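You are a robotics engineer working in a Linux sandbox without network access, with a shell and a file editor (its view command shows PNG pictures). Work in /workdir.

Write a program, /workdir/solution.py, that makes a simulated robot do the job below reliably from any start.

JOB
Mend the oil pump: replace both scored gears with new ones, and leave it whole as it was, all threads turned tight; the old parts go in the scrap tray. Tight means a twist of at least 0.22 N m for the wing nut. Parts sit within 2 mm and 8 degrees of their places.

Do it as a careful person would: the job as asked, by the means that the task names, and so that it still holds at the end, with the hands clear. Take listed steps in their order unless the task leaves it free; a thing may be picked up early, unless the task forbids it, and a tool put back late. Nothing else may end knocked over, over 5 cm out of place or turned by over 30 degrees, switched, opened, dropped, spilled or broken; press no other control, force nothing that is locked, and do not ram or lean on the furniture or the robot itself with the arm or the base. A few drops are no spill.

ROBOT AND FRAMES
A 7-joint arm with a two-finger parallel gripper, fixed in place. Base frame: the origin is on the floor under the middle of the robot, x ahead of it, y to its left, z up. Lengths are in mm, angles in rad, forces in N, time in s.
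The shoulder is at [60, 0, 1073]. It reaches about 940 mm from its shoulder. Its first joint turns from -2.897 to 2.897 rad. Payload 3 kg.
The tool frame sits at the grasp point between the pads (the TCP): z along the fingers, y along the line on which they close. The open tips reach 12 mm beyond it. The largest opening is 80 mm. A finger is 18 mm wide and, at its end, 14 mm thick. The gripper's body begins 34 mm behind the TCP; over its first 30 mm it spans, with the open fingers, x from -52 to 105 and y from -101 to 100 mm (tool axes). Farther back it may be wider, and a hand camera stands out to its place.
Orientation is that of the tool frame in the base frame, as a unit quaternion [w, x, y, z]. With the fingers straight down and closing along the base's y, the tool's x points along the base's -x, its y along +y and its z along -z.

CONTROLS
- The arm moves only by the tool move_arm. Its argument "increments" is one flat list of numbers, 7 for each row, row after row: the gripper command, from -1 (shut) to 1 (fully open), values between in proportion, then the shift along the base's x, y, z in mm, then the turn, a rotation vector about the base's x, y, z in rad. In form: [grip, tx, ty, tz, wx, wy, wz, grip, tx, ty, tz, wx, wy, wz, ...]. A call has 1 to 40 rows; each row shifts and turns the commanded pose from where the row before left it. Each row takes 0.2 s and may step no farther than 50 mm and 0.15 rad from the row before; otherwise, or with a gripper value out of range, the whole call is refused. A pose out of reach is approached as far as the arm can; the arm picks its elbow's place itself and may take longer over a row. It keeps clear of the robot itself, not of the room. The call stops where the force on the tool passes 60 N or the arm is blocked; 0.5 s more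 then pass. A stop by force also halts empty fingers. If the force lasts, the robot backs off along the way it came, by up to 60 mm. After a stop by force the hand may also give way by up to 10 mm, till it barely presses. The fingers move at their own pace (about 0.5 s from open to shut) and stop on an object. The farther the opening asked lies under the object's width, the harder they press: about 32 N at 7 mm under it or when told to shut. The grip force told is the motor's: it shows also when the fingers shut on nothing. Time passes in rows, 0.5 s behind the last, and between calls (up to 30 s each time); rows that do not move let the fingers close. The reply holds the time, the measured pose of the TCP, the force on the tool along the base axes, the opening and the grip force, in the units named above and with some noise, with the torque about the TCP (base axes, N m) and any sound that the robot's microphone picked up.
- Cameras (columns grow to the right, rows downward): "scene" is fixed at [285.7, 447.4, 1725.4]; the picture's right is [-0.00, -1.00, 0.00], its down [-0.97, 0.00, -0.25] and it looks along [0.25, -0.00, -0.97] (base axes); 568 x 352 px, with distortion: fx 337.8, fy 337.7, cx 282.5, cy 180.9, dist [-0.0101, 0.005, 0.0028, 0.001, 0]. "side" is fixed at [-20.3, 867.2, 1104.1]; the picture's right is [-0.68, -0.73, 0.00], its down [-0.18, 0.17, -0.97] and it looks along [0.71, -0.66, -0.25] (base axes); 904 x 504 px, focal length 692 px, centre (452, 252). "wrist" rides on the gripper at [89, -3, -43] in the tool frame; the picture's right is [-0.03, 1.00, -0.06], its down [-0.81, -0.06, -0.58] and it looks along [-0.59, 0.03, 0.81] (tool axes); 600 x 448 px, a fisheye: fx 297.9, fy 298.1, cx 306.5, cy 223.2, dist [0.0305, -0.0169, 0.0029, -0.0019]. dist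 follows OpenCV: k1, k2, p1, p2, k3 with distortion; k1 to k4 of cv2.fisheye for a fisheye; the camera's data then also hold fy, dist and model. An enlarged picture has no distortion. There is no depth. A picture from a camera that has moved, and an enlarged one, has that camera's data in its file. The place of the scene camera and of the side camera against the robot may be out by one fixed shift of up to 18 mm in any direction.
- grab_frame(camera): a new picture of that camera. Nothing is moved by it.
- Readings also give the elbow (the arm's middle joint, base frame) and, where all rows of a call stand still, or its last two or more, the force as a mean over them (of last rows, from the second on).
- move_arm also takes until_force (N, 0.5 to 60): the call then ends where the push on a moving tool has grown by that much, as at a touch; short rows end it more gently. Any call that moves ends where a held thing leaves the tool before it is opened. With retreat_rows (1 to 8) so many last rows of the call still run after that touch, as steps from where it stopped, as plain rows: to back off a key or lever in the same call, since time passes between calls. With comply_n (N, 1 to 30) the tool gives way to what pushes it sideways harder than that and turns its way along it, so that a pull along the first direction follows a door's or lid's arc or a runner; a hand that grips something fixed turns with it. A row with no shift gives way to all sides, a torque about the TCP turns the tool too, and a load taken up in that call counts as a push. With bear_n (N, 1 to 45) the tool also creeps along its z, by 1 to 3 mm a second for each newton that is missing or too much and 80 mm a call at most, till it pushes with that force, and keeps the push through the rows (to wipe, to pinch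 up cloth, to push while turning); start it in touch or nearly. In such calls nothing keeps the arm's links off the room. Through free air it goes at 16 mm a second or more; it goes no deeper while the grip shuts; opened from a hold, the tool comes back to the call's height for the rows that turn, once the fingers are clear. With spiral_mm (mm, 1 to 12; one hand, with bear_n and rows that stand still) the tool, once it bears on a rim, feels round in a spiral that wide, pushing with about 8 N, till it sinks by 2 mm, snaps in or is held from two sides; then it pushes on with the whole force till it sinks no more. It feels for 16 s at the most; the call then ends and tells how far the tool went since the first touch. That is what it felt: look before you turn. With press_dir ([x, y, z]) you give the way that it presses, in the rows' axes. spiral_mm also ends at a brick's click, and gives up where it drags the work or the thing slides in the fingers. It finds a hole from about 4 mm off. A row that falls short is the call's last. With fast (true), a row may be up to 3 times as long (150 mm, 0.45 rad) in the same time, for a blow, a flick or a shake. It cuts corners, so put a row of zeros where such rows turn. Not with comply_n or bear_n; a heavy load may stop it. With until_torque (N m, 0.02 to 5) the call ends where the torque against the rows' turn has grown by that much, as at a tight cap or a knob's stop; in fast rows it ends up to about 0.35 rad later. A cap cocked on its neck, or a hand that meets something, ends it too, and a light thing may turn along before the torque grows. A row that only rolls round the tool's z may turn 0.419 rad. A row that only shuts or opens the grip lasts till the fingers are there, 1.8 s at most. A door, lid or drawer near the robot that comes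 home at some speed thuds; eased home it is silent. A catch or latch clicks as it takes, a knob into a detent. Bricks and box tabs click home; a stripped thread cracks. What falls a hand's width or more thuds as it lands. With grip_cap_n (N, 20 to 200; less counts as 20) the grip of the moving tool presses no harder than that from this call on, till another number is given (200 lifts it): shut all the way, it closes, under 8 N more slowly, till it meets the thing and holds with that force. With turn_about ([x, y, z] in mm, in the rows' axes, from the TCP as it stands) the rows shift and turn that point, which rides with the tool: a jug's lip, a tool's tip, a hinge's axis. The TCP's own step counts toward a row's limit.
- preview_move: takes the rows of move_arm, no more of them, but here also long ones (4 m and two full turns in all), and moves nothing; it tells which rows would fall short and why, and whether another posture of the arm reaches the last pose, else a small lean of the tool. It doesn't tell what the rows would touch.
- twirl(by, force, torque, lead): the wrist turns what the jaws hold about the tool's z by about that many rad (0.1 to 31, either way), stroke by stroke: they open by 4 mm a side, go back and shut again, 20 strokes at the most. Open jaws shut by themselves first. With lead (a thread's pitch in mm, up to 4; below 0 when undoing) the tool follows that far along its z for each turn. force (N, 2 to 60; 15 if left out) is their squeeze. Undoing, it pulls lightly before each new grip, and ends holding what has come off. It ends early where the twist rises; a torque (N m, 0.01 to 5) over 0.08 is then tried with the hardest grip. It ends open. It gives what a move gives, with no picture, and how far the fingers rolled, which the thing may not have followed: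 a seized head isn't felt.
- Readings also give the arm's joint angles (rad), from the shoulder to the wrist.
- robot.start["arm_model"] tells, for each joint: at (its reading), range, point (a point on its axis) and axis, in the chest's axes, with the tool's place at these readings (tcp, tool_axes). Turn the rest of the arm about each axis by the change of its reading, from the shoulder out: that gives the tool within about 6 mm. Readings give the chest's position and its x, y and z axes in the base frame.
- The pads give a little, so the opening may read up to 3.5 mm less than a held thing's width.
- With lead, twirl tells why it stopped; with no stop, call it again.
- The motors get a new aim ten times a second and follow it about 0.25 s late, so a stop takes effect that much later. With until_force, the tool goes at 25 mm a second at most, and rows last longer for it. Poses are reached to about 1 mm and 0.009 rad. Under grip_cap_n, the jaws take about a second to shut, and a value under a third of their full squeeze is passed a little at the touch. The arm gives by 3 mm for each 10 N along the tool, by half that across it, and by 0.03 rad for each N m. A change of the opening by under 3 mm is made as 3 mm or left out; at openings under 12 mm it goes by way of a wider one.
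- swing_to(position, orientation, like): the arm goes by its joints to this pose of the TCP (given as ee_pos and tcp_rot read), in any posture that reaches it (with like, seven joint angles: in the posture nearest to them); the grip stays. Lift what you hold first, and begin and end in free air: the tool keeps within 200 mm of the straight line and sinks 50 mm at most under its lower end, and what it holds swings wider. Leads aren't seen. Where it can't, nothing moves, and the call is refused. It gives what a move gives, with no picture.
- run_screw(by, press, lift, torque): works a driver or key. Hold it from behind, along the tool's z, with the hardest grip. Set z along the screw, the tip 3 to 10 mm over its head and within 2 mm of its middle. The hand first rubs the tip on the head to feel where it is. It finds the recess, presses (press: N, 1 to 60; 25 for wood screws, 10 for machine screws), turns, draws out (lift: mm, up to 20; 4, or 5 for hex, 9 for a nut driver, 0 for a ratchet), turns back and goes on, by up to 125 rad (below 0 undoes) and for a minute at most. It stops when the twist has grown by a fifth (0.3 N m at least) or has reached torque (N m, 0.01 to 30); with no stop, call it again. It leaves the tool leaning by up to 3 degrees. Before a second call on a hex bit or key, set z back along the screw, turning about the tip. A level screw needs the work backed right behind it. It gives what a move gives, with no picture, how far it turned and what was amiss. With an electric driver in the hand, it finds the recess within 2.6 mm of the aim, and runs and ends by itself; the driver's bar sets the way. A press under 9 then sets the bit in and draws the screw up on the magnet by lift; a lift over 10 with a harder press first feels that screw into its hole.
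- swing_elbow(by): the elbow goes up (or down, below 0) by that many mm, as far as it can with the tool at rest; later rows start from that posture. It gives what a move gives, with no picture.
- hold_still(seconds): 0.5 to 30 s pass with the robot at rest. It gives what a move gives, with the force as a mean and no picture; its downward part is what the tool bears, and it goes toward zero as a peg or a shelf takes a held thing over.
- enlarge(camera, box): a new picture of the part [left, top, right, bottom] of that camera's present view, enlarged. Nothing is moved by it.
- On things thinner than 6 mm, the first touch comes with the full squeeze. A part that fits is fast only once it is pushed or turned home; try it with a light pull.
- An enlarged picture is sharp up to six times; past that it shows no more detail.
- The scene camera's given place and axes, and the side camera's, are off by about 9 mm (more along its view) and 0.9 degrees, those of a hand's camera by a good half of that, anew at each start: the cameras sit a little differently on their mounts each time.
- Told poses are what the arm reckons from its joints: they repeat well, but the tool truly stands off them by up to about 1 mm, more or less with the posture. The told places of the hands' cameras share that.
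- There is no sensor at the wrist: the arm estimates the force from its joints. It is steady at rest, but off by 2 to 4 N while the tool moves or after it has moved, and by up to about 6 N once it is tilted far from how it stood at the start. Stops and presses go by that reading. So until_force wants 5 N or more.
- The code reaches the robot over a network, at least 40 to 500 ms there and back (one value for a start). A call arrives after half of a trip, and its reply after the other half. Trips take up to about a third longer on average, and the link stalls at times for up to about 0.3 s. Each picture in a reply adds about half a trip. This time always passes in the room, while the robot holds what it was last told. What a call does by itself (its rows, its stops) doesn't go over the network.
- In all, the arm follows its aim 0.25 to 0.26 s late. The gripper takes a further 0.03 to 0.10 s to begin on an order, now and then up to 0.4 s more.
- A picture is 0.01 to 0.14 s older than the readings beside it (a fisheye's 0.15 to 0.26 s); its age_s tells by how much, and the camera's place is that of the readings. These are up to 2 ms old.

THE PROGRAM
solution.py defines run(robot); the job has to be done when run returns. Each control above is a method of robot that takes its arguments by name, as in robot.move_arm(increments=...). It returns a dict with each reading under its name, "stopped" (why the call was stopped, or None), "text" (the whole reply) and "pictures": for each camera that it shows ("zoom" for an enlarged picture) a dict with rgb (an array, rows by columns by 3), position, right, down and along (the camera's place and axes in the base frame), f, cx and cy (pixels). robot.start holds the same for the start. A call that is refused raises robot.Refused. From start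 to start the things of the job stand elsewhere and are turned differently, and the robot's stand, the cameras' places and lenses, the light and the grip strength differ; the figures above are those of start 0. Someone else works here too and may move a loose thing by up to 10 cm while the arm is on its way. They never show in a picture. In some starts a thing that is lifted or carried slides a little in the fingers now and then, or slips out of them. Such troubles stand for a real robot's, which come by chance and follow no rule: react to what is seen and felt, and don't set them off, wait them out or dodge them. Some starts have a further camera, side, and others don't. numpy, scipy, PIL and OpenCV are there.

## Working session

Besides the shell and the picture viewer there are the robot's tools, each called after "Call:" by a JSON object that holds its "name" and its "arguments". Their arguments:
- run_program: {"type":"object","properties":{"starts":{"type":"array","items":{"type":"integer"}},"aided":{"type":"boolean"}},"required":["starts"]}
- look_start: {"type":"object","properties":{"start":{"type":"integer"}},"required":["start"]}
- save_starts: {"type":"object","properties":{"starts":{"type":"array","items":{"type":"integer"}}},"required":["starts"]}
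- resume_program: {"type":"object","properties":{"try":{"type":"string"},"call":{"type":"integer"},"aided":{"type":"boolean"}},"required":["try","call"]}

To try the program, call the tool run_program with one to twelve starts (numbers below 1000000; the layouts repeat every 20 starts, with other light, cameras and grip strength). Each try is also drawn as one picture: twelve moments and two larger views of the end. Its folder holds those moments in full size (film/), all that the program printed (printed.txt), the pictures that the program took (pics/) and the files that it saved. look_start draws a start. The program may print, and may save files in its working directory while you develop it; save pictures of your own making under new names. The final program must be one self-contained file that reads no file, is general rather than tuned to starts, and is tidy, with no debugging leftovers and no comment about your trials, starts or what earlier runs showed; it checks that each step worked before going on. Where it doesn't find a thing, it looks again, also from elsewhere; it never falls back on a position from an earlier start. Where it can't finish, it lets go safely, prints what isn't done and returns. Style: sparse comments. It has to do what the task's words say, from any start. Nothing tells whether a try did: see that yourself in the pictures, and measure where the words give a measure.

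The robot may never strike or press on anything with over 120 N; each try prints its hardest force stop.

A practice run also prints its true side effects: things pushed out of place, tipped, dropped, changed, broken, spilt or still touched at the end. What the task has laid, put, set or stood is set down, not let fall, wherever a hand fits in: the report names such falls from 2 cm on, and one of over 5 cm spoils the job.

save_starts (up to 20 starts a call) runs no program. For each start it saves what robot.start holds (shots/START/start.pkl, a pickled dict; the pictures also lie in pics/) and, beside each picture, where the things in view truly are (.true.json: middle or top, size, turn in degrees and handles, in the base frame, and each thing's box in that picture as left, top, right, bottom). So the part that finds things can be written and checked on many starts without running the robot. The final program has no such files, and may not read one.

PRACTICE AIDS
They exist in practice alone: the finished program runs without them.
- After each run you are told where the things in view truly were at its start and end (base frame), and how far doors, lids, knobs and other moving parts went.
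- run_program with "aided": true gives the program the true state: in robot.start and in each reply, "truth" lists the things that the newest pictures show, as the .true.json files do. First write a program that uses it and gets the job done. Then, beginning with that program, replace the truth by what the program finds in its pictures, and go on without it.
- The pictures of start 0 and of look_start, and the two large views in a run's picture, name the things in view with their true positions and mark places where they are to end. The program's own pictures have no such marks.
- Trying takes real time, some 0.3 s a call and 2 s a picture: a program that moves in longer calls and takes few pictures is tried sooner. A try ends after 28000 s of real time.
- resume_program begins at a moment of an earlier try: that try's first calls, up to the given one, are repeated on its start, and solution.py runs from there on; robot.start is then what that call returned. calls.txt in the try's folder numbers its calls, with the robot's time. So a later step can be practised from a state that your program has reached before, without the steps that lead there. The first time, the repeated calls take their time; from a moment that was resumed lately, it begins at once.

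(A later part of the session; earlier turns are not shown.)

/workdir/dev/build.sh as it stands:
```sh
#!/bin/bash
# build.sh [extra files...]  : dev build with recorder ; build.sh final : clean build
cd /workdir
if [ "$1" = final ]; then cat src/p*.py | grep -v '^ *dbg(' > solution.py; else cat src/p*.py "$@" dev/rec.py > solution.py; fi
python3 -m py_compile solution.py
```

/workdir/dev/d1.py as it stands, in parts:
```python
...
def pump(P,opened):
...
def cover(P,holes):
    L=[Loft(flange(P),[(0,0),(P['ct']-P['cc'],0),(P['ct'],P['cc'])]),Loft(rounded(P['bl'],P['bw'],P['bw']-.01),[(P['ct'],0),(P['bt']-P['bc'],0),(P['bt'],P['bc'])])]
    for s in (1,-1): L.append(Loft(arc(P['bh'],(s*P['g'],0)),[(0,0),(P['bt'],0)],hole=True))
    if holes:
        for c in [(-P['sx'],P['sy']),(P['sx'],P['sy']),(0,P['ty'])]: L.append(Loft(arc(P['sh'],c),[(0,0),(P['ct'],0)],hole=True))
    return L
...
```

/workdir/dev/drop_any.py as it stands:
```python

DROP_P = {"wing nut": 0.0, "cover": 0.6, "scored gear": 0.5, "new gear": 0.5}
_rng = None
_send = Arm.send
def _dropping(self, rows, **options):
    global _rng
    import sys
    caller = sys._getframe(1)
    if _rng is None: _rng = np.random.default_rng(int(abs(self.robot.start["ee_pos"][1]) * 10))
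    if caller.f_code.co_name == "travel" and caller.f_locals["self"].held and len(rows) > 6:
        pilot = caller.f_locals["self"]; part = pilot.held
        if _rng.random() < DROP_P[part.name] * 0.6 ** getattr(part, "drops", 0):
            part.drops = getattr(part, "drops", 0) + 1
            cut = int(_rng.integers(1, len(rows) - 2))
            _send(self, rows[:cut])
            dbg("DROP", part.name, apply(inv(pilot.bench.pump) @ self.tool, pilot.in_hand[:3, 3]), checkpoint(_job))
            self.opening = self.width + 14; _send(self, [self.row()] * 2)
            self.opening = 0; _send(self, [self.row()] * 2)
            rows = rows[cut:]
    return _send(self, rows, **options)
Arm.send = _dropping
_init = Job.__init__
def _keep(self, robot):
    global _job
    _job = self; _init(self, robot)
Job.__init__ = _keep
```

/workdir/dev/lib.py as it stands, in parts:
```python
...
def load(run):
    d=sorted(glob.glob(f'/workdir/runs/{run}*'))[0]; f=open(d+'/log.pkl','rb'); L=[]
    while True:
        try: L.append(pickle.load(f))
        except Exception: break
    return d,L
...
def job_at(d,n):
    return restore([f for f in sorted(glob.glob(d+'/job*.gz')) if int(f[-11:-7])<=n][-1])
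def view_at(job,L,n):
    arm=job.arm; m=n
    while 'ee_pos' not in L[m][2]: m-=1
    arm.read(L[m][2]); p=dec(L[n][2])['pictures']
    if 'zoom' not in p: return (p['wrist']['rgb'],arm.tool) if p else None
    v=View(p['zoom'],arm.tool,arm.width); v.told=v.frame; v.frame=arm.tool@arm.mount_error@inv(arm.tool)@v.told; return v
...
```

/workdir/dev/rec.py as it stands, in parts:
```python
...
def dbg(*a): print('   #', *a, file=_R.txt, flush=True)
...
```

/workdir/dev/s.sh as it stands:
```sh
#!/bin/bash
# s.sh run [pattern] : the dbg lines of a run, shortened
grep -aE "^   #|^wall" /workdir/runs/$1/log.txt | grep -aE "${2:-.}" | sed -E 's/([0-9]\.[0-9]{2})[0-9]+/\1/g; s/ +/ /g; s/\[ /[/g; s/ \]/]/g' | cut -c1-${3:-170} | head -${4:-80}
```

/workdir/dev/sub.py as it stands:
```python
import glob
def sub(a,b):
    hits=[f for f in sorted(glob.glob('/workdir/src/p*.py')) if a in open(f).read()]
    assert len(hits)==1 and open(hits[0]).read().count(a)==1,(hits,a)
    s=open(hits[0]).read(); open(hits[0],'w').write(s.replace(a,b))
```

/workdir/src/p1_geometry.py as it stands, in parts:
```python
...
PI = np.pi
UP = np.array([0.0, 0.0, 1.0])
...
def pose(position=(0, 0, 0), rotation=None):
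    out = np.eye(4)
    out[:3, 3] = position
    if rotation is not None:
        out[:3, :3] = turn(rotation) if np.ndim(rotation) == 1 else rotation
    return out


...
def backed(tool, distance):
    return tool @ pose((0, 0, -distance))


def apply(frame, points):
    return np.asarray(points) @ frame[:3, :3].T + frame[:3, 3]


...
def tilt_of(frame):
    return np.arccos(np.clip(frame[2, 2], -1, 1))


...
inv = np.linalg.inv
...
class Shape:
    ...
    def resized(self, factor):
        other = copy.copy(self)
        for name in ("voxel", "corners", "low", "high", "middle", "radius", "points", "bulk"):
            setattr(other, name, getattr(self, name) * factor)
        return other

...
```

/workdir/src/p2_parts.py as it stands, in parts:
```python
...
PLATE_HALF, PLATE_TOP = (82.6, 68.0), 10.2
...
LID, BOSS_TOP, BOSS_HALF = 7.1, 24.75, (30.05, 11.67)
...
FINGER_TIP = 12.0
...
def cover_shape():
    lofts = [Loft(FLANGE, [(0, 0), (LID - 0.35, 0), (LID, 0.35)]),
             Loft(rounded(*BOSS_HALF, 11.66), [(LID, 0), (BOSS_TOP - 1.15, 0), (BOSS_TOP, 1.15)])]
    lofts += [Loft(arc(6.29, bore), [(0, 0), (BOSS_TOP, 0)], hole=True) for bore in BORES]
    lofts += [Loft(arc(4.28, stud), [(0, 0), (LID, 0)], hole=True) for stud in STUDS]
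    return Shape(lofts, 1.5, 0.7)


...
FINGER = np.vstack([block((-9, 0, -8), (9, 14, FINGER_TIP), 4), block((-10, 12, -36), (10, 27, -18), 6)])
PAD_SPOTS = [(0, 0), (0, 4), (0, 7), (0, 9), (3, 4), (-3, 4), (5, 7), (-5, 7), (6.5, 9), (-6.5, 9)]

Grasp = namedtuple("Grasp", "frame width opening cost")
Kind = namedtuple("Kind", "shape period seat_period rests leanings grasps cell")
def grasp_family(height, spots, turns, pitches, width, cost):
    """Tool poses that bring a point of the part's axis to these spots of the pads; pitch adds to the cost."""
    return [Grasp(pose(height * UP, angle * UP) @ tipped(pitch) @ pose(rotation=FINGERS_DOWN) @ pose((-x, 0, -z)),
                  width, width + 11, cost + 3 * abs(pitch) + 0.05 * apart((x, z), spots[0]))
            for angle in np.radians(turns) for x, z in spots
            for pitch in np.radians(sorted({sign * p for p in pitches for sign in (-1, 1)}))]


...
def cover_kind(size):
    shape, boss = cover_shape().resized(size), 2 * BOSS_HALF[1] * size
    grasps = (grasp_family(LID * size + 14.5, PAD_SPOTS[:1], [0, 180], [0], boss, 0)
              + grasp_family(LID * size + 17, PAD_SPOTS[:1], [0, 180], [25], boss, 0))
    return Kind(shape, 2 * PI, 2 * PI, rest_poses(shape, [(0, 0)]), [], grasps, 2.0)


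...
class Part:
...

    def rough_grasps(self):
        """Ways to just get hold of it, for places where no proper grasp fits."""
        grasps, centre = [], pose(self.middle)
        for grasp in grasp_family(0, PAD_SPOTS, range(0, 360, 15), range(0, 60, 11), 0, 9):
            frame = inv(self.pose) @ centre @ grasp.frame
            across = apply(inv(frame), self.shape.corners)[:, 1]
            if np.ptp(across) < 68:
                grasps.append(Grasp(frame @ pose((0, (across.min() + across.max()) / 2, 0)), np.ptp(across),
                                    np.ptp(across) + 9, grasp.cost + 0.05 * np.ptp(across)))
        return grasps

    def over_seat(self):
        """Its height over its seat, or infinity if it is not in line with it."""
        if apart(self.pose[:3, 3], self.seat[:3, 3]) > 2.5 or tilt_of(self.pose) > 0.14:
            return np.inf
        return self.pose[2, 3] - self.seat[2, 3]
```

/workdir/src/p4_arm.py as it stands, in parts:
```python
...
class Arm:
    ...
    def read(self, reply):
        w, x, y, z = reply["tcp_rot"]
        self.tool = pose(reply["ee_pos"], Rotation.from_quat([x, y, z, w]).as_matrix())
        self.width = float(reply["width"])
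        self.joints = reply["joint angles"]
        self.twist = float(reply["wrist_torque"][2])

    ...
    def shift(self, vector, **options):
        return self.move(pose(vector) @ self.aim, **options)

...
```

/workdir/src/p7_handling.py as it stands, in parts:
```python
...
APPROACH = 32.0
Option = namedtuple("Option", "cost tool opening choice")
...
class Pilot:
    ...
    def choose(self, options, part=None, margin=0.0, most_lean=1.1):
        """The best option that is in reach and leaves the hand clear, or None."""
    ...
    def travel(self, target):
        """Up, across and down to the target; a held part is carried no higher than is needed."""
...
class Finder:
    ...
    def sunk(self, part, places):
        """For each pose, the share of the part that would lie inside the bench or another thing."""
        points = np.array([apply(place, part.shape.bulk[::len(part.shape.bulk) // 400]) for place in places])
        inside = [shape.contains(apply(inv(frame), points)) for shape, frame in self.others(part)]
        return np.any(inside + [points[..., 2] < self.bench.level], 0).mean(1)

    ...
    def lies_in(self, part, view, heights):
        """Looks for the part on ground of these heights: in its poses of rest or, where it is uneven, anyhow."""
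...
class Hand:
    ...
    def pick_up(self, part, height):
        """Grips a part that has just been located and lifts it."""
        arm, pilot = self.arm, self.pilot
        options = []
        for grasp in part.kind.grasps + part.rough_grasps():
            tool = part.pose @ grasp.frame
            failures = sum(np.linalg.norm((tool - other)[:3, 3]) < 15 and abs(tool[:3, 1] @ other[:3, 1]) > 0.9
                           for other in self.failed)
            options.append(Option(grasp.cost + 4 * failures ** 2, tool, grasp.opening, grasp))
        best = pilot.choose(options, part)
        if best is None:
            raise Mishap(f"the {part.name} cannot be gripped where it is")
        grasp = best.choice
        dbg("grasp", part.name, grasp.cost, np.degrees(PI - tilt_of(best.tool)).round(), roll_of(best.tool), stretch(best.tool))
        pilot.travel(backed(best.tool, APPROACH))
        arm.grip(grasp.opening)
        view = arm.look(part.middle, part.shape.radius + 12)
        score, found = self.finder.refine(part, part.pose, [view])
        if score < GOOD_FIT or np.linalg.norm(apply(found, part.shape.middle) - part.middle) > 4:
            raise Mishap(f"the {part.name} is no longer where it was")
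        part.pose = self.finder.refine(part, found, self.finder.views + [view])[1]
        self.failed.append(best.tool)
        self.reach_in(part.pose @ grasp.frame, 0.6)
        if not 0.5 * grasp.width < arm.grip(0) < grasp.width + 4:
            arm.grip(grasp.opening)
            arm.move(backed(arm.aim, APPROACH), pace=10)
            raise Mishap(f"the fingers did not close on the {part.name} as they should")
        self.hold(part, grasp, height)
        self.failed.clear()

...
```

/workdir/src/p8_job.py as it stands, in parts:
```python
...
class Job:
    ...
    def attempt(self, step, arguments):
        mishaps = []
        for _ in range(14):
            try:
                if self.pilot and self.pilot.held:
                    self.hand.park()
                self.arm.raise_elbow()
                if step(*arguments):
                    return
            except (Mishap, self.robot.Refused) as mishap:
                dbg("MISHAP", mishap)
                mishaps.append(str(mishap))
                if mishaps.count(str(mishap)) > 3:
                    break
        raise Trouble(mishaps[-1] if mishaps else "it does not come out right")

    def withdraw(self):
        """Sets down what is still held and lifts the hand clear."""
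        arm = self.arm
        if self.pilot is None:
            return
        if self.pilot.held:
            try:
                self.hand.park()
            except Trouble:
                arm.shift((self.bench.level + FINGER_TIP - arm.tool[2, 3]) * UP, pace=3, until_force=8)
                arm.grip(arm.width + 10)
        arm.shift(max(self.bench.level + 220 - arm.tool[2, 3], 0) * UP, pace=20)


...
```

Call:
{"name": "resume_program", "arguments": {"try": "019_start108", "call": 433, "aided": true}}

```text
start 108: the program ran to its end; ended at 711 s after 4 calls; force stops 0; side effects: none; picture: runs/021_start108/film.png
truly, at the start (base frame, mm): new gear middle [310.0, 771.0, 766.0], turned -110.0 degrees; new gear middle [392.0, 413.0, 766.0], turned 56.0 degrees; pump cover middle [527.0, 418.0, 810.0], turned -43.0 degrees; wing nut middle [465.0, 422.0, 815.0], turned -43.0 degrees; wing nut middle [536.0, 356.0, 817.0], turned -11.0 degrees; wing nut middle [554.0, 446.0, 816.0], turned 17.0 degrees; scored gear middle [510.0, 425.0, 793.0], turned -43.0 degrees; scored gear middle [536.0, 401.0, 793.0], turned -25.0 degrees; scrap tray top [733.0, 239.0, 739.0], turned -60.0 degrees; scrap tray middle [733.0, 239.0, 752.0], turned -60.0 degrees
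truly, at the end (base frame, mm): new gear middle [310.0, 771.0, 766.0], turned -110.0 degrees; new gear middle [392.0, 413.0, 766.0], turned 56.0 degrees; pump cover middle [342.0, 446.0, 748.0], turned -82.0 degrees; wing nut middle [472.0, 500.0, 744.0], turned -156.0 degrees; wing nut middle [561.0, 243.0, 746.0], turned 45.0 degrees; wing nut middle [485.0, 242.0, 746.0], turned 46.0 degrees; scored gear middle [510.0, 425.0, 793.0], turned -43.0 degrees; scored gear middle [535.0, 401.0, 793.0], turned -25.0 degrees; scrap tray top [733.0, 239.0, 739.0], turned -60.0 degrees; leaflet middle [585.0, 640.0, 874.0], turned -45.0 degrees
[2.857, -1.148, -1.808, 1.799, -1.19, 1.264, 0.545]
[0.754, -0.227, 0.009, 2.239, 0.0, 1.129, 0.002] [[  -0.72   -0.69    0.    406.9 ]
 [  -0.69    0.72   -0.    331.6 ]
 [   0.     -0.     -1.   1102.8 ]
 [   0.      0.      0.      1.  ]]
```

```bash
cd /workdir && cat > /tmp/e.py <<'E'
exec(open('/workdir/dev/sub.py').read())
sub('''            except (Mishap, self.robot.Refused) as mishap:
                dbg("MISHAP", mishap)
''','''            except Exception as mishap:
                dbg("MISHAP", mishap, "" if isinstance(mishap, Mishap) else "CRASH " + _tb.format_exc())
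''')
sub('''            except Trouble:
                arm.shift(''','''            except (Trouble, self.robot.Refused):
                arm.shift(''')
E
python3 /tmp/e.py; sed -i 's/^DROP_P = .*/DROP_P = {"wing nut": 0.25, "cover": 0.5, "scored gear": 0.4, "new gear": 0.5}/' dev/drop_any.py
sed -i 's/^            rows = rows\[cut:\]/            return False/' dev/drop_any.py; dev/build.sh dev/drop_any.py; rm -rf runs/018*/pics runs/01[0-4]*/pics
```

```text
(no output)
```

Call:
{"name": "run_program", "arguments": {"starts": [100,103,106,108,109,110,112,114,116,117,118,119], "aided": true}}

```text
start 100: the program ran to its end; ended at 759 s after 471 calls; force stops 0; side effects: op idler worn was dropped, not set down; picture: runs/022_start100/film.png
truly, at the start (base frame, mm): new gear middle [400.0, 470.0, 771.0], turned 60.0 degrees; new gear middle [568.0, 471.0, 759.0], turned -136.0 degrees; pump cover middle [619.0, 347.0, 816.0], turned -49.0 degrees; wing nut middle [557.0, 358.0, 821.0], turned -49.0 degrees; wing nut middle [622.0, 283.0, 821.0], turned 151.0 degrees; wing nut middle [649.0, 373.0, 822.0], turned 23.0 degrees; scored gear middle [602.0, 356.0, 798.0], turned -49.0 degrees; scored gear middle [626.0, 329.0, 798.0], turned -31.0 degrees; scrap tray top [810.0, 146.0, 744.0], turned -65.0 degrees
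truly, at the end (base frame, mm): new gear middle [400.0, 470.0, 771.0], turned 60.0 degrees; new gear middle [568.0, 471.0, 759.0], turned -136.0 degrees; pump cover middle [666.0, 67.0, 752.0], turned 30.0 degrees; wing nut middle [439.0, 345.0, 750.0], turned -119.0 degrees; wing nut middle [613.0, 156.0, 750.0], turned -33.0 degrees; wing nut middle [569.0, 172.0, 750.0], turned -149.0 degrees; scored gear middle [789.0, 160.0, 770.0], turned -115.0 degrees; scored gear middle [915.0, 288.0, 759.0], turned 76.0 degrees; scrap tray top [813.0, 140.0, 744.0], turned -68.0 degrees; scrap tray middle [813.0, 140.0, 758.0], turned -68.0 degrees; leaflet middle [777.0, 571.0, 876.0], turned -68.0 degrees
Stopped: the scored gear cannot be gripped where it is. Not done: put scored gear 2 in the scrap tray; fit new gear 1; fit new gear 2; put the cover back; fit and tighten wing nut 1; fit and tighten wing nut 2; fit and tighten wing nut 3; see that scored gear 1 is still in the tray; see that scored gear 2 is still in the tray.

start 103: the program ran to its end; ended at 1863 s after 1154 calls; force stops 0; side effects: op idler worn was dropped, not set down; picture: runs/022_start103/film.png
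truly, at the start (base frame, mm): new gear middle [433.0, 607.0, 776.0], turned 62.0 degrees; new gear middle [629.0, 562.0, 776.0], turned -4.0 degrees; pump cover middle [667.0, 415.0, 819.0], turned -42.0 degrees; wing nut middle [607.0, 419.0, 825.0], turned -16.0 degrees; wing nut middle [677.0, 356.0, 823.0], turned -42.0 degrees; wing nut middle [693.0, 443.0, 824.0], turned -42.0 degrees; scored gear middle [650.0, 422.0, 803.0], turned -42.0 degrees; scored gear middle [675.0, 399.0, 803.0], turned -24.0 degrees; scrap tray top [881.0, 225.0, 752.0], turned -44.0 degrees
truly, at the end (base frame, mm): new gear middle [676.0, 399.0, 803.0], turned 120.0 degrees; new gear middle [651.0, 422.0, 803.0], turned -114.0 degrees; pump cover middle [668.0, 416.0, 819.0], turned -42.0 degrees; wing nut middle [607.0, 419.0, 823.0], turned -35.0 degrees; wing nut middle [677.0, 356.0, 823.0], turned -40.0 degrees; wing nut middle [693.0, 443.0, 823.0], turned -35.0 degrees; scored gear middle [883.0, 274.0, 776.0], turned -66.0 degrees; scored gear middle [957.0, 219.0, 776.0], turned 3.0 degrees; scrap tray top [891.0, 231.0, 752.0], turned -39.0 degrees; scrap tray middle [891.0, 231.0, 766.0], turned -39.0 degrees; leaflet middle [918.0, 536.0, 878.0], turned -41.0 degrees
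The pump is mended.

start 106: the program ran to its end; ended at 2334 s after 1239 calls; force stops 0; side effects: op idler worn was dropped, not set down; picture: runs/022_start106/film.png
truly, at the start (base frame, mm): new gear middle [459.0, 216.0, 770.0], turned 66.0 degrees; new gear middle [415.0, 483.0, 770.0], turned 88.0 degrees; pump cover middle [517.0, 352.0, 815.0], turned -47.0 degrees; wing nut middle [455.0, 361.0, 821.0], turned 141.0 degrees; wing nut middle [522.0, 289.0, 821.0], turned 42.0 degrees; wing nut middle [546.0, 380.0, 822.0], turned -130.0 degrees; scored gear middle [500.0, 361.0, 798.0], turned -47.0 degrees; scored gear middle [525.0, 335.0, 798.0], turned -29.0 degrees; scrap tray top [731.0, 147.0, 744.0], turned -53.0 degrees; scrap tray middle [731.0, 147.0, 757.0], turned -53.0 degrees
truly, at the end (base frame, mm): new gear middle [500.0, 361.0, 798.0], turned 62.0 degrees; new gear middle [525.0, 335.0, 798.0], turned 115.0 degrees; pump cover middle [518.0, 352.0, 815.0], turned -47.0 degrees; wing nut middle [455.0, 361.0, 820.0], turned 50.0 degrees; wing nut middle [522.0, 289.0, 820.0], turned -50.0 degrees; wing nut middle [546.0, 380.0, 820.0], turned -54.0 degrees; scored gear middle [701.0, 153.0, 770.0], turned -94.0 degrees; scored gear middle [751.0, 188.0, 763.0], turned -52.0 degrees; scrap tray top [744.0, 158.0, 744.0], turned -58.0 degrees; scrap tray middle [744.0, 158.0, 757.0], turned -58.0 degrees; leaflet middle [728.0, 587.0, 875.0], turned -62.0 degrees
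The pump is mended.

start 108: the program ran to its end; ended at 1150 s after 609 calls; force stops 0; side effects: op nut0 was dropped, not set down; picture: runs/022_start108/film.png
truly, at the start (base frame, mm): new gear middle [310.0, 771.0, 766.0], turned -110.0 degrees; new gear middle [392.0, 413.0, 766.0], turned 56.0 degrees; pump cover middle [527.0, 418.0, 810.0], turned -43.0 degrees; wing nut middle [465.0, 422.0, 815.0], turned -43.0 degrees; wing nut middle [536.0, 356.0, 817.0], turned -11.0 degrees; wing nut middle [554.0, 446.0, 816.0], turned 17.0 degrees; scored gear middle [510.0, 425.0, 793.0], turned -43.0 degrees; scored gear middle [536.0, 401.0, 793.0], turned -25.0 degrees; scrap tray top [733.0, 239.0, 739.0], turned -60.0 degrees; scrap tray middle [733.0, 239.0, 752.0], turned -60.0 degrees
truly, at the end (base frame, mm): new gear middle [538.0, 405.0, 799.0], turned -73.0 degrees; new gear middle [392.0, 413.0, 766.0], turned 56.0 degrees; pump cover middle [284.0, 452.0, 748.0], turned -105.0 degrees; wing nut middle [385.0, 476.0, 746.0], turned 99.0 degrees; wing nut middle [572.0, 246.0, 746.0], turned 45.0 degrees; wing nut middle [496.0, 239.0, 746.0], turned 45.0 degrees; scored gear middle [713.0, 260.0, 770.0], turned -96.0 degrees; scored gear middle [736.0, 204.0, 770.0], turned -51.0 degrees; scrap tray top [733.0, 239.0, 739.0], turned -60.0 degrees; leaflet middle [585.0, 640.0, 874.0], turned -45.0 degrees; scrap tray middle [733.0, 239.0, 752.0], turned -60.0 degrees
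Stopped: the new gear cannot be gripped where it is. Not done: fit new gear 1; fit new gear 2; put the cover back; fit and tighten wing nut 1; fit and tighten wing nut 2; fit and tighten wing nut 3; see that scored gear 1 is still in the tray; see that scored gear 2 is still in the tray.

start 109: the program ran to its end; ended at 787 s after 447 calls; force stops 0; side effects: none; picture: runs/022_start109/film.png
truly, at the start (base frame, mm): new gear middle [411.0, 650.0, 762.0], turned 175.0 degrees; new gear middle [568.0, 492.0, 762.0], turned 22.0 degrees; pump cover middle [519.0, 356.0, 805.0], turned -49.0 degrees; wing nut middle [459.0, 367.0, 809.0], turned -49.0 degrees; wing nut middle [521.0, 296.0, 812.0], turned 56.0 degrees; wing nut middle [547.0, 381.0, 809.0], turned -49.0 degrees; scored gear middle [502.0, 365.0, 788.0], turned -49.0 degrees; scored gear middle [525.0, 339.0, 788.0], turned -31.0 degrees; scrap tray top [729.0, 183.0, 737.0], turned -45.0 degrees
truly, at the end (base frame, mm): new gear middle [411.0, 650.0, 762.0], turned 175.0 degrees; new gear middle [568.0, 492.0, 762.0], turned 22.0 degrees; pump cover middle [519.0, 356.0, 805.0], turned -49.0 degrees; wing nut middle [347.0, 405.0, 742.0], turned 46.0 degrees; wing nut middle [546.0, 181.0, 742.0], turned 46.0 degrees; wing nut middle [512.0, 422.0, 752.0], turned 101.0 degrees; scored gear middle [502.0, 365.0, 788.0], turned -49.0 degrees; scored gear middle [525.0, 339.0, 788.0], turned -31.0 degrees; scrap tray top [729.0, 183.0, 737.0], turned -45.0 degrees; leaflet middle [710.0, 596.0, 874.0], turned -52.0 degrees; scrap tray middle [729.0, 183.0, 751.0], turned -45.0 degrees
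Stopped: the wing nut is no longer where it was. Not done: take off wing nut 3; take off the cover; put scored gear 1 in the scrap tray; put scored gear 2 in the scrap tray; fit new gear 1; fit new gear 2; put the cover back; fit and tighten wing nut 1; fit and tighten wing nut 2; fit and tighten wing nut 3; see that scored gear 1 is still in the tray; see that scored gear 2 is still in the tray.

start 110: the program ran to its end; ended at 2187 s after 1128 calls; force stops 0; side effects: none; picture: runs/022_start110/film.png
truly, at the start (base frame, mm): new gear middle [294.0, 465.0, 762.0], turned -37.0 degrees; new gear middle [339.0, 374.0, 762.0], turned 142.0 degrees; pump cover middle [507.0, 390.0, 807.0], turned -40.0 degrees; wing nut middle [443.0, 392.0, 814.0], turned 83.0 degrees; wing nut middle [519.0, 328.0, 813.0], turned -46.0 degrees; wing nut middle [533.0, 421.0, 814.0], turned -179.0 degrees; scored gear middle [489.0, 397.0, 790.0], turned -40.0 degrees; scrap tray top [745.0, 220.0, 735.0], turned -38.0 degrees
truly, at the end (base frame, mm): new gear middle [489.0, 397.0, 790.0], turned -148.0 degrees; new gear middle [516.0, 373.0, 790.0], turned 157.0 degrees; pump cover middle [507.0, 390.0, 807.0], turned -40.0 degrees; wing nut middle [443.0, 392.0, 812.0], turned -49.0 degrees; wing nut middle [519.0, 328.0, 812.0], turned -62.0 degrees; wing nut middle [533.0, 421.0, 812.0], turned 117.0 degrees; scored gear middle [762.0, 209.0, 766.0], turned -88.0 degrees; scored gear middle [819.0, 192.0, 754.0], turned -46.0 degrees; scrap tray top [775.0, 197.0, 735.0], turned -47.0 degrees; scrap tray middle [775.0, 197.0, 748.0], turned -47.0 degrees
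The pump is mended.

start 112: the program ran to its end; ended at 2228 s after 1294 calls; force stops 0; side effects: none; picture: runs/022_start112/film.png
truly, at the start (base frame, mm): new gear middle [486.0, -154.0, 763.0], turned -174.0 degrees; new gear middle [606.0, -52.0, 763.0], turned -116.0 degrees; pump cover middle [616.0, -182.0, 807.0], turned -87.0 degrees; wing nut middle [576.0, -136.0, 811.0], turned -87.0 degrees; wing nut middle [581.0, -231.0, 813.0], turned 86.0 degrees; wing nut middle [654.0, -180.0, 811.0], turned -87.0 degrees; scored gear middle [609.0, -165.0, 790.0], turned -87.0 degrees; scored gear middle [611.0, -199.0, 790.0], turned -69.0 degrees; scrap tray top [650.0, -468.0, 738.0], turned -95.0 degrees
truly, at the end (base frame, mm): new gear middle [611.0, -200.0, 790.0], turned -177.0 degrees; new gear middle [609.0, -165.0, 790.0], turned 21.0 degrees; pump cover middle [617.0, -182.0, 807.0], turned -87.0 degrees; wing nut middle [576.0, -136.0, 811.0], turned 117.0 degrees; wing nut middle [581.0, -231.0, 811.0], turned -74.0 degrees; wing nut middle [654.0, -180.0, 811.0], turned -78.0 degrees; scored gear middle [639.0, -439.0, 763.0], turned -17.0 degrees; scored gear middle [659.0, -499.0, 768.0], turned -123.0 degrees; scrap tray top [650.0, -468.0, 738.0], turned -95.0 degrees; scrap tray middle [650.0, -468.0, 752.0], turned -95.0 degrees; leaflet middle [848.0, -302.0, 868.0], turned -84.0 degrees
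The pump is mended.

start 114: the program ran to its end; ended at 2249 s after 1191 calls; force stops 0; side effects: op drive worn was dropped, not set down; op idler worn was dropped, not set down; picture: runs/022_start114/film.png
truly, at the start (base frame, mm): new gear middle [508.0, 477.0, 772.0], turned -65.0 degrees; new gear middle [431.0, 653.0, 772.0], turned -5.0 degrees; pump cover middle [651.0, 435.0, 814.0], turned -49.0 degrees; wing nut middle [593.0, 445.0, 820.0], turned -161.0 degrees; wing nut middle [654.0, 375.0, 820.0], turned -99.0 degrees; wing nut middle [679.0, 459.0, 818.0], turned -49.0 degrees; scored gear middle [635.0, 443.0, 798.0], turned -49.0 degrees; scored gear middle [658.0, 418.0, 798.0], turned -31.0 degrees; scrap tray top [854.0, 223.0, 747.0], turned -45.0 degrees
truly, at the end (base frame, mm): new gear middle [658.0, 418.0, 798.0], turned 5.0 degrees; new gear middle [635.0, 443.0, 798.0], turned -49.0 degrees; pump cover middle [652.0, 435.0, 814.0], turned -48.0 degrees; wing nut middle [593.0, 445.0, 818.0], turned 129.0 degrees; wing nut middle [654.0, 375.0, 818.0], turned -60.0 degrees; wing nut middle [679.0, 459.0, 818.0], turned -62.0 degrees; scored gear middle [787.0, 220.0, 766.0], turned -104.0 degrees; scored gear middle [824.0, 267.0, 765.0], turned -84.0 degrees; scrap tray top [851.0, 221.0, 747.0], turned -44.0 degrees; scrap tray middle [851.0, 221.0, 760.0], turned -44.0 degrees; leaflet middle [863.0, 664.0, 872.0], turned -43.0 degrees
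The pump is mended.

start 116: the program ran to its end; ended at 2379 s after 1284 calls; force stops 0; side effects: op idler worn was dropped, not set down; picture: runs/022_start116/film.png
truly, at the start (base frame, mm): new gear middle [733.0, 2.0, 775.0], turned -99.0 degrees; new gear middle [499.0, -84.0, 775.0], turned -134.0 degrees; pump cover middle [613.0, -196.0, 818.0], turned -87.0 degrees; wing nut middle [573.0, -152.0, 824.0], turned 131.0 degrees; wing nut middle [578.0, -245.0, 823.0], turned -29.0 degrees; wing nut middle [650.0, -195.0, 822.0], turned -87.0 degrees; scored gear middle [605.0, -180.0, 801.0], turned -87.0 degrees; scored gear middle [607.0, -214.0, 801.0], turned -69.0 degrees; scrap tray top [650.0, -482.0, 751.0], turned -73.0 degrees
truly, at the end (base frame, mm): new gear middle [607.0, -214.0, 801.0], turned -176.0 degrees; new gear middle [605.0, -180.0, 801.0], turned -124.0 degrees; pump cover middle [613.0, -197.0, 818.0], turned -87.0 degrees; wing nut middle [573.0, -152.0, 822.0], turned 144.0 degrees; wing nut middle [578.0, -245.0, 822.0], turned -46.0 degrees; wing nut middle [650.0, -195.0, 822.0], turned 138.0 degrees; scored gear middle [620.0, -458.0, 775.0], turned -45.0 degrees; scored gear middle [691.0, -434.0, 769.0], turned 54.0 degrees; scrap tray top [662.0, -479.0, 751.0], turned -76.0 degrees; scrap tray middle [662.0, -479.0, 764.0], turned -76.0 degrees; leaflet middle [881.0, -271.0, 875.0], turned -91.0 degrees
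The pump is mended.

start 117: the program ran to its end; ended at 2573 s after 1263 calls; force stops 0; side effects: none; picture: runs/022_start117/film.png
truly, at the start (base frame, mm): new gear middle [360.0, 527.0, 772.0], turned -79.0 degrees; new gear middle [379.0, 822.0, 772.0], turned 11.0 degrees; pump cover middle [541.0, 517.0, 817.0], turned -42.0 degrees; wing nut middle [478.0, 520.0, 824.0], turned -106.0 degrees; wing nut middle [551.0, 454.0, 822.0], turned -42.0 degrees; wing nut middle [567.0, 546.0, 822.0], turned -42.0 degrees; scored gear middle [523.0, 524.0, 800.0], turned -42.0 degrees; scored gear middle [550.0, 500.0, 800.0], turned -24.0 degrees; scrap tray top [736.0, 345.0, 746.0], turned -49.0 degrees
truly, at the end (base frame, mm): new gear middle [523.0, 524.0, 800.0], turned -115.0 degrees; new gear middle [550.0, 500.0, 800.0], turned 12.0 degrees; pump cover middle [541.0, 517.0, 817.0], turned -42.0 degrees; wing nut middle [478.0, 520.0, 822.0], turned -39.0 degrees; wing nut middle [698.0, 438.0, 752.0], turned 124.0 degrees; wing nut middle [488.0, 343.0, 752.0], turned -119.0 degrees; scored gear middle [709.0, 355.0, 777.0], turned -82.0 degrees; scored gear middle [747.0, 310.0, 777.0], turned -36.0 degrees; scrap tray top [736.0, 345.0, 746.0], turned -49.0 degrees; scrap tray middle [736.0, 345.0, 761.0], turned -49.0 degrees; leaflet middle [678.0, 727.0, 879.0], turned -38.0 degrees
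Stopped: the wing nut is no longer where it was. Not done: fit and tighten wing nut 2; fit and tighten wing nut 3; see that scored gear 1 is still in the tray; see that scored gear 2 is still in the tray.

start 118: the program ran to its end; ended at 833 s after 474 calls; force stops 0; side effects: op scrap was pushed out of place; op drive worn was dropped, not set down; op cover was dropped, not set down; picture: runs/022_start118/film.png
truly, at the start (base frame, mm): new gear middle [520.0, 292.0, 767.0], turned 65.0 degrees; new gear middle [334.0, 639.0, 767.0], turned 126.0 degrees; pump cover middle [615.0, 362.0, 810.0], turned -46.0 degrees; wing nut middle [555.0, 370.0, 817.0], turned -141.0 degrees; wing nut middle [620.0, 302.0, 814.0], turned -46.0 degrees; wing nut middle [642.0, 388.0, 814.0], turned -46.0 degrees; scored gear middle [598.0, 370.0, 794.0], turned -46.0 degrees; scrap tray top [800.0, 179.0, 742.0], turned -48.0 degrees
truly, at the end (base frame, mm): new gear middle [520.0, 292.0, 767.0], turned 65.0 degrees; new gear middle [334.0, 639.0, 767.0], turned 126.0 degrees; pump cover middle [385.0, 478.0, 750.0], turned -120.0 degrees; wing nut middle [442.0, 404.0, 748.0], turned -134.0 degrees; wing nut middle [628.0, 183.0, 748.0], turned -149.0 degrees; wing nut middle [439.0, 323.0, 748.0], turned -149.0 degrees; scored gear middle [899.0, 250.0, 757.0], turned -51.0 degrees; scrap tray top [840.0, 131.0, 742.0], turned -78.0 degrees; scrap tray middle [840.0, 131.0, 757.0], turned -78.0 degrees; leaflet middle [724.0, 544.0, 873.0], turned -39.0 degrees
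Stopped: the scored gear cannot be gripped where it is. Not done: put scored gear 1 in the scrap tray; put scored gear 2 in the scrap tray; fit new gear 1; fit new gear 2; put the cover back; fit and tighten wing nut 1; fit and tighten wing nut 2; fit and tighten wing nut 3; see that scored gear 1 is still in the tray; see that scored gear 2 is still in the tray.

start 119: the program ran to its end; ended at 2696 s after 1190 calls; force stops 0; side effects: op drive worn was dropped, not set down; op nut0 was dropped, not set down; picture: runs/022_start119/film.png
truly, at the start (base frame, mm): new gear middle [236.0, 493.0, 765.0], turned -143.0 degrees; new gear middle [562.0, 513.0, 765.0], turned 10.0 degrees; pump cover middle [510.0, 368.0, 808.0], turned -39.0 degrees; wing nut middle [450.0, 368.0, 813.0], turned -39.0 degrees; wing nut middle [524.0, 309.0, 813.0], turned 125.0 degrees; wing nut middle [534.0, 398.0, 814.0], turned 52.0 degrees; scored gear middle [493.0, 374.0, 792.0], turned -39.0 degrees; scored gear middle [520.0, 352.0, 792.0], turned -21.0 degrees; scrap tray top [721.0, 224.0, 740.0], turned -27.0 degrees
truly, at the end (base frame, mm): new gear middle [520.0, 352.0, 792.0], turned -129.0 degrees; new gear middle [493.0, 374.0, 792.0], turned 70.0 degrees; pump cover middle [606.0, 279.0, 752.0], turned -108.0 degrees; wing nut middle [346.0, 387.0, 746.0], turned -119.0 degrees; wing nut middle [546.0, 193.0, 746.0], turned 46.0 degrees; wing nut middle [469.0, 534.0, 746.0], turned 46.0 degrees; scored gear middle [695.0, 274.0, 765.0], turned -113.0 degrees; scored gear middle [738.0, 206.0, 769.0], turned -36.0 degrees; scrap tray top [731.0, 221.0, 740.0], turned -26.0 degrees; scrap tray middle [731.0, 221.0, 754.0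], turned -26.0 degrees; leaflet middle [752.0, 572.0, 877.0], turned -39.0 degrees
Stopped: the cover cannot be gripped where it is. Not done: put the cover back; fit and tighten wing nut 1; fit and tighten wing nut 2; fit and tighten wing nut 3; see that scored gear 1 is still in the tray; see that scored gear 2 is still in the tray.
```

```bash
cd /workdir && grep -a -h "# DROP" runs/022*/log.txt | sed -E 's/ *\[.*//' | sort | uniq -c; grep -a -h MISHAP runs/022*/log.txt | sort | uniq -c | cut -c1-150; for s in 100 108 109 117 118 119; do echo == $s; dev/s.sh 022_start$s "DROP|MISHAP|grasp|laying|confirm [a-z ]* 0\.(4[89]|[5-9])" 110 900 | tail -14 | head -8; done; dev/s.sh 022_start119 "DROP|cover" 110 900 | grep -v spot
```

```text
     12    # DROP cover
     11    # DROP new gear
     15    # DROP scored gear
     17    # DROP wing nut
      4    # MISHAP the cover cannot be gripped where it is 
     14    # MISHAP the cover slipped out of the fingers 
      4    # MISHAP the new gear cannot be gripped where it is 
      1    # MISHAP the new gear is no longer where it was 
     12    # MISHAP the new gear slipped out of the fingers 
      8    # MISHAP the scored gear cannot be gripped where it is 
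     16    # MISHAP the scored gear slipped out of the fingers 
     11    # MISHAP the wing nut is no longer where it was 
     17    # MISHAP the wing nut slipped out of the fingers 
== 100
 # laying scored gear 41.0 34.0 -1.80 0.98
 # confirm scored gear 0.82 [234.34 25.54 7.48] 41.1 -18.0 [0.]
 # confirm scored gear 0.69 [18.15 -0.06 28.49] 0.1 18.0 [0.07]
 # grasp scored gear 0.0 0.0 0.19 0.79
 # DROP scored gear [45.06 7.79 102.53] 424
 # MISHAP the scored gear slipped out of the fingers 
 # confirm scored gear 0.79 [211.96 183.38 34.87] 118.4 161.8 [0.]
 # MISHAP the scored gear cannot be gripped where it is 
== 108
 # MISHAP the scored gear slipped out of the fingers 
 # confirm scored gear 0.66 [299.03 -8.13 4.04] 0.2 99.7 [0.]
 # confirm new gear 0.65 [-399.5 118.97 1.04] 0.4 77.6 [0.]
 # grasp new gear 1.30 25.0 -0.33 0.91
 # DROP new gear [-18.33 0.19 83.46] 525
 # MISHAP the new gear slipped out of the fingers 
 # confirm new gear 0.79 [-1.84 -18.99 57.04] 75.5 91.4 [0.]
 # MISHAP the new gear cannot be gripped where it is 
== 109
 # DROP wing nut [-0.27 43.86 103.28] 373
 # MISHAP the wing nut slipped out of the fingers 
 # confirm wing nut 0.79 [-52.53 45.18 11.02] 0.1 -30.6 [0.]
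 # grasp wing nut 10.58 11.0 0.82 0.78
 # MISHAP the wing nut is no longer where it was 
 # confirm wing nut 0.81 [-52.95 45.23 10.83] 0.1 149.8 [0.]
 # grasp wing nut 10.58 11.0 0.82 0.78
 # MISHAP the wing nut is no longer where it was 
== 117
 # DROP wing nut [73.96 -50.28 105.22] 1144
 # MISHAP the wing nut slipped out of the fingers 
 # confirm wing nut 0.61 [169.91 51.81 0.34] 0.7 -14.0 [0.]
 # grasp wing nut 10.22 0.0 1.74 0.96
 # MISHAP the wing nut is no longer where it was 
 # confirm wing nut 0.62 [169.9 52.03 0.83] 0.2 -14.5 [0.]
 # grasp wing nut 10.22 0.0 1.74 0.96
 # MISHAP the wing nut is no longer where it was 
== 118
 # MISHAP the cover slipped out of the fingers 
 # confirm cover 0.76 [-249.46 -81.63 -0.] 0.1 -73.6 [0.01]
 # confirm scored gear 0.67 [-17.22 -0.22 27.41] 0.1 36.0 [0.07]
 # grasp scored gear 0.0 0.0 1.10 0.78
 # DROP scored gear [31.49 12.44 106.33] 428
 # MISHAP the scored gear slipped out of the fingers 
 # confirm scored gear 0.77 [273.81 105.33 20.36] 89.8 174.3 [0.]
 # MISHAP the scored gear cannot be gripped where it is 
== 119
 # confirm new gear 0.75 [-225.96 -44.45 3.24] 41.2 40.9 [0.]
 # grasp new gear 0.0 41.0 1.06 0.56
 # confirm new gear 0.68 [-17.71 0.05 26.94] 0.2 -35.5 [0.07]
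 # confirm new gear 0.73 [-291.98 -67.45 0.6] 0.1 75.6 [0.]
 # grasp new gear 0.0 0.0 0.35 0.61
 # confirm new gear 0.58 [16.44 0.25 26.93] 0.1 89.7 [0.07]
 # confirm cover 0.67 [122.36 -4.88 4.63] 6.5 -69.3 [0.]
 # MISHAP the cover cannot be gripped where it is 
 # DROP wing nut [-139. -82.16 101.92] 683
 # STEP take off the cover 887
 # confirm cover 0.67 [-0.55 -0.04 61.39] 0.3 0.0 [0.]
 # grasp cover 0.0 0.0 1.78 0.68
 # laying cover 0.0 0.0 0.05 0.66
 # DROP cover [63.56 -22.83 102.54] 909
 # MISHAP the cover slipped out of the fingers 
 # confirm cover 0.7 [123.72 -4.72 5.07] 6.3 -69.5 [0.]
 # DROP scored gear [211.51 42.56 102.71] 945
 # DROP new gear [-27.73 59.89 99.51] 1036
 # STEP put the cover back 1163
 # confirm cover 0.67 [122.36 -4.88 4.63] 6.5 -69.3 [0.]
 # MISHAP the cover cannot be gripped where it is 
 # confirm cover 0.66 [122.18 -4.71 4.65] 6.4 -69.4 [0.]
 # MISHAP the cover cannot be gripped where it is 
 # confirm cover 0.68 [122.46 -4.93 4.66] 6.5 -69.3 [0.]
 # MISHAP the cover cannot be gripped where it is 
 # confirm cover 0.67 [122.74 -4.75 4.51] 6.4 -69.3 [0.]
 # MISHAP the cover cannot be gripped where it is 
```

```bash
cd /workdir && cat > /tmp/e.py <<'E'
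exec(open('/workdir/dev/sub.py').read())
s=open('/workdir/src/p2_parts.py').read()
a=s.index('    def rough_grasps('); b=s.index('    def over_seat(')
sub(s[a:b],'''    def rough_grasps(self):
        """Ways to just get hold of it, or of a bit that sticks out, for places where no proper grasp fits."""
        grasps, centre = [], inv(self.pose) @ pose(self.middle)
        for spots, cost in ((PAD_SPOTS, 9), (OFF_PAD_SPOTS, 11)):
            for grasp in grasp_family(0, spots, range(0, 360, 15), range(0, 60, 11), 0, cost):
                frame = centre @ grasp.frame
                x, y, z = apply(inv(frame), self.shape.points).T
                between_fingers = y[(np.abs(x) < 11) & (z < FINGER_TIP + 1.5)]
                on_pads = y[(np.abs(x) < 8.5) & (np.abs(z) < FINGER_TIP - 1)]
                if len(on_pads) > 30 and np.ptp(between_fingers) < min(np.ptp(on_pads) + 2, 68):
                    width, aside = np.ptp(on_pads), (on_pads.min() + on_pads.max()) / 2
                    grasps.append(Grasp(frame @ pose((0, aside, 0)), width, width + 9, grasp.cost + 0.05 * width))
        return grasps

''')
sub('''(6.5, 9), (-6.5, 9)]
''','''(6.5, 9), (-6.5, 9)]
OFF_PAD_SPOTS = [(0, 14), (0, 21), (12, 9), (-12, 9), (17, 9), (-17, 9)]
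''')
sub('''              + grasp_family(LID * size + 17, PAD_SPOTS[:1], [0, 180], [25], boss, 0))''',
'''              + grasp_family(LID * size + 17, PAD_SPOTS[:1], [0, 180], [25], boss, 0)
              + grasp_family(LID * size + 15, PAD_SPOTS[:1], [90, 270], [0], length, 2))''')
sub('''    shape, boss = cover_shape().resized(size), 2 * BOSS_HALF[1] * size
''','''    shape, (length, boss) = cover_shape().resized(size), 2 * size * np.array(BOSS_HALF)
''')
sub('''        self.failed.append(best.tool)
''','')
sub('''        pilot.travel(backed(best.tool, APPROACH))
''','''        self.failed.append(best.tool)
        pilot.travel(backed(best.tool, APPROACH))
''')
sub('''abs(tool[:3, 1] @ other[:3, 1]) > 0.9''','''tool[:3, 1] @ other[:3, 1] > 0.8''')
E
python3 /tmp/e.py; cat > /tmp/o.py <<'E'
exec(open('/workdir/dev/lib.py').read())
def dbg(*a): pass
def best(job,part):
    job.arm.reaches=lambda *a:True; t=time.process_time()
    b=job.pilot.choose([Option(g.cost,part.pose@g.frame,g.opening,g) for g in part.kind.grasps+part.rough_grasps()],part)
    return b and (round(b.cost,1),round(b.choice.width,1),round(np.degrees(PI-tilt_of(b.tool))),round(time.process_time()-t,1))
for run in ('022_start108','022_start119','022_start118'):
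    d,L=load(run); job=job_at(d,len(L)); part=job.pilot.held or job.cover; job.pilot.held=None; F=job.finder; B=job.bench
    job.cover.kind=cover_kind(job.size)
    if part is not job.cover:
        n=max(i for i in range(len(L)) if 'zoom' in L[i][2]['pictures']); v=view_at(job,L,n); F.inspect=lambda *a,**k:None
        F.lies_in(part,v,B.level+(np.array([48.,55]) if '108' in run else np.array([8.])))
    print(run,apply(inv(B.pump),part.middle),best(job,part))
rng=np.random.default_rng(0)
for run in ('022_start109','022_start114'):
    d,L=load(run); job=job_at(d,45); F=job.finder; B=job.bench; nut=job.nuts[2]; res=[]
    while len(res)<30:
        nut.pose=B.pump@pose((rng.uniform(-70,70),rng.uniform(-58,58),PLATE_TOP*job.size+.7),rng.uniform(0,6.3)*UP)@nut.kind.rests[rng.integers(2)]
        if F.sunk(nut,[nut.pose])[0]>0: continue
        b=best(job,nut); res.append(b and b[0])
    print(run,res)
E
python3 /tmp/o.py
```

```text
022_start108 [-399.37  118.34   41.07] (np.float64(1.3), np.float64(11.4), 25, 0.7)
022_start119 [131.    -2.97  16.49] (np.float64(2.0), np.float64(58.2), 6, 0.4)
022_start118 [276.57 134.05  20.63] (np.float64(13.2), np.float64(42.2), 33, 0.6)
022_start109 [np.float64(10.9), np.float64(11.3), np.float64(2.5), np.float64(4.4), np.float64(11.5), np.float64(8.1), np.float64(4.1), np.float64(4.3), np.float64(10.8), np.float64(4.8), np.float64(11.6), np.float64(12.8), np.float64(14.7), np.float64(11.1), np.float64(11.4), np.float64(4.3), np.float64(13.4), np.float64(4.4), np.float64(11.5), np.float64(13.4), np.float64(3.3), np.float64(11.5), np.float64(3.2), np.float64(4.3), np.float64(11.5), np.float64(12.8), np.float64(11.7), np.float64(11.2), np.float64(13.3), np.float64(5.1)]
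022_start114 [np.float64(12.8), None, np.float64(11.4), None, np.float64(12.3), np.float64(11.0), np.float64(10.5), np.float64(11.1), None, None, np.float64(12.8), np.float64(13.3), np.float64(13.1), None, np.float64(3.3), None, None, np.float64(12.2), None, np.float64(13.3), np.float64(3.3), np.float64(12.8), None, np.float64(11.1), np.float64(12.9), None, np.float64(13.4), np.float64(13.4), np.float64(11.5), np.float64(12.8)]
```

```bash
cd /workdir && ls && wc -l src/*.py && cat dev/build.sh && cp -r src bak/src023 && ls tries 2>/dev/null | tail -5
```

```text
__pycache__
bak
dev
pics
runs
shots
solution.py
src
start0
v
  233 src/p1_geometry.py
  156 src/p2_parts.py
  188 src/p3_vision.py
  188 src/p4_arm.py
  181 src/p5_survey.py
  177 src/p6_bench.py
  419 src/p7_handling.py
  258 src/p8_job.py
 1800 total
#!/bin/bash
# build.sh [extra files...]  : dev build with recorder ; build.sh final : clean build
cd /workdir
if [ "$1" = final ]; then cat src/p*.py | grep -v '^ *dbg(' > solution.py; else cat src/p*.py "$@" dev/rec.py > solution.py; fi
python3 -m py_compile solution.py
```

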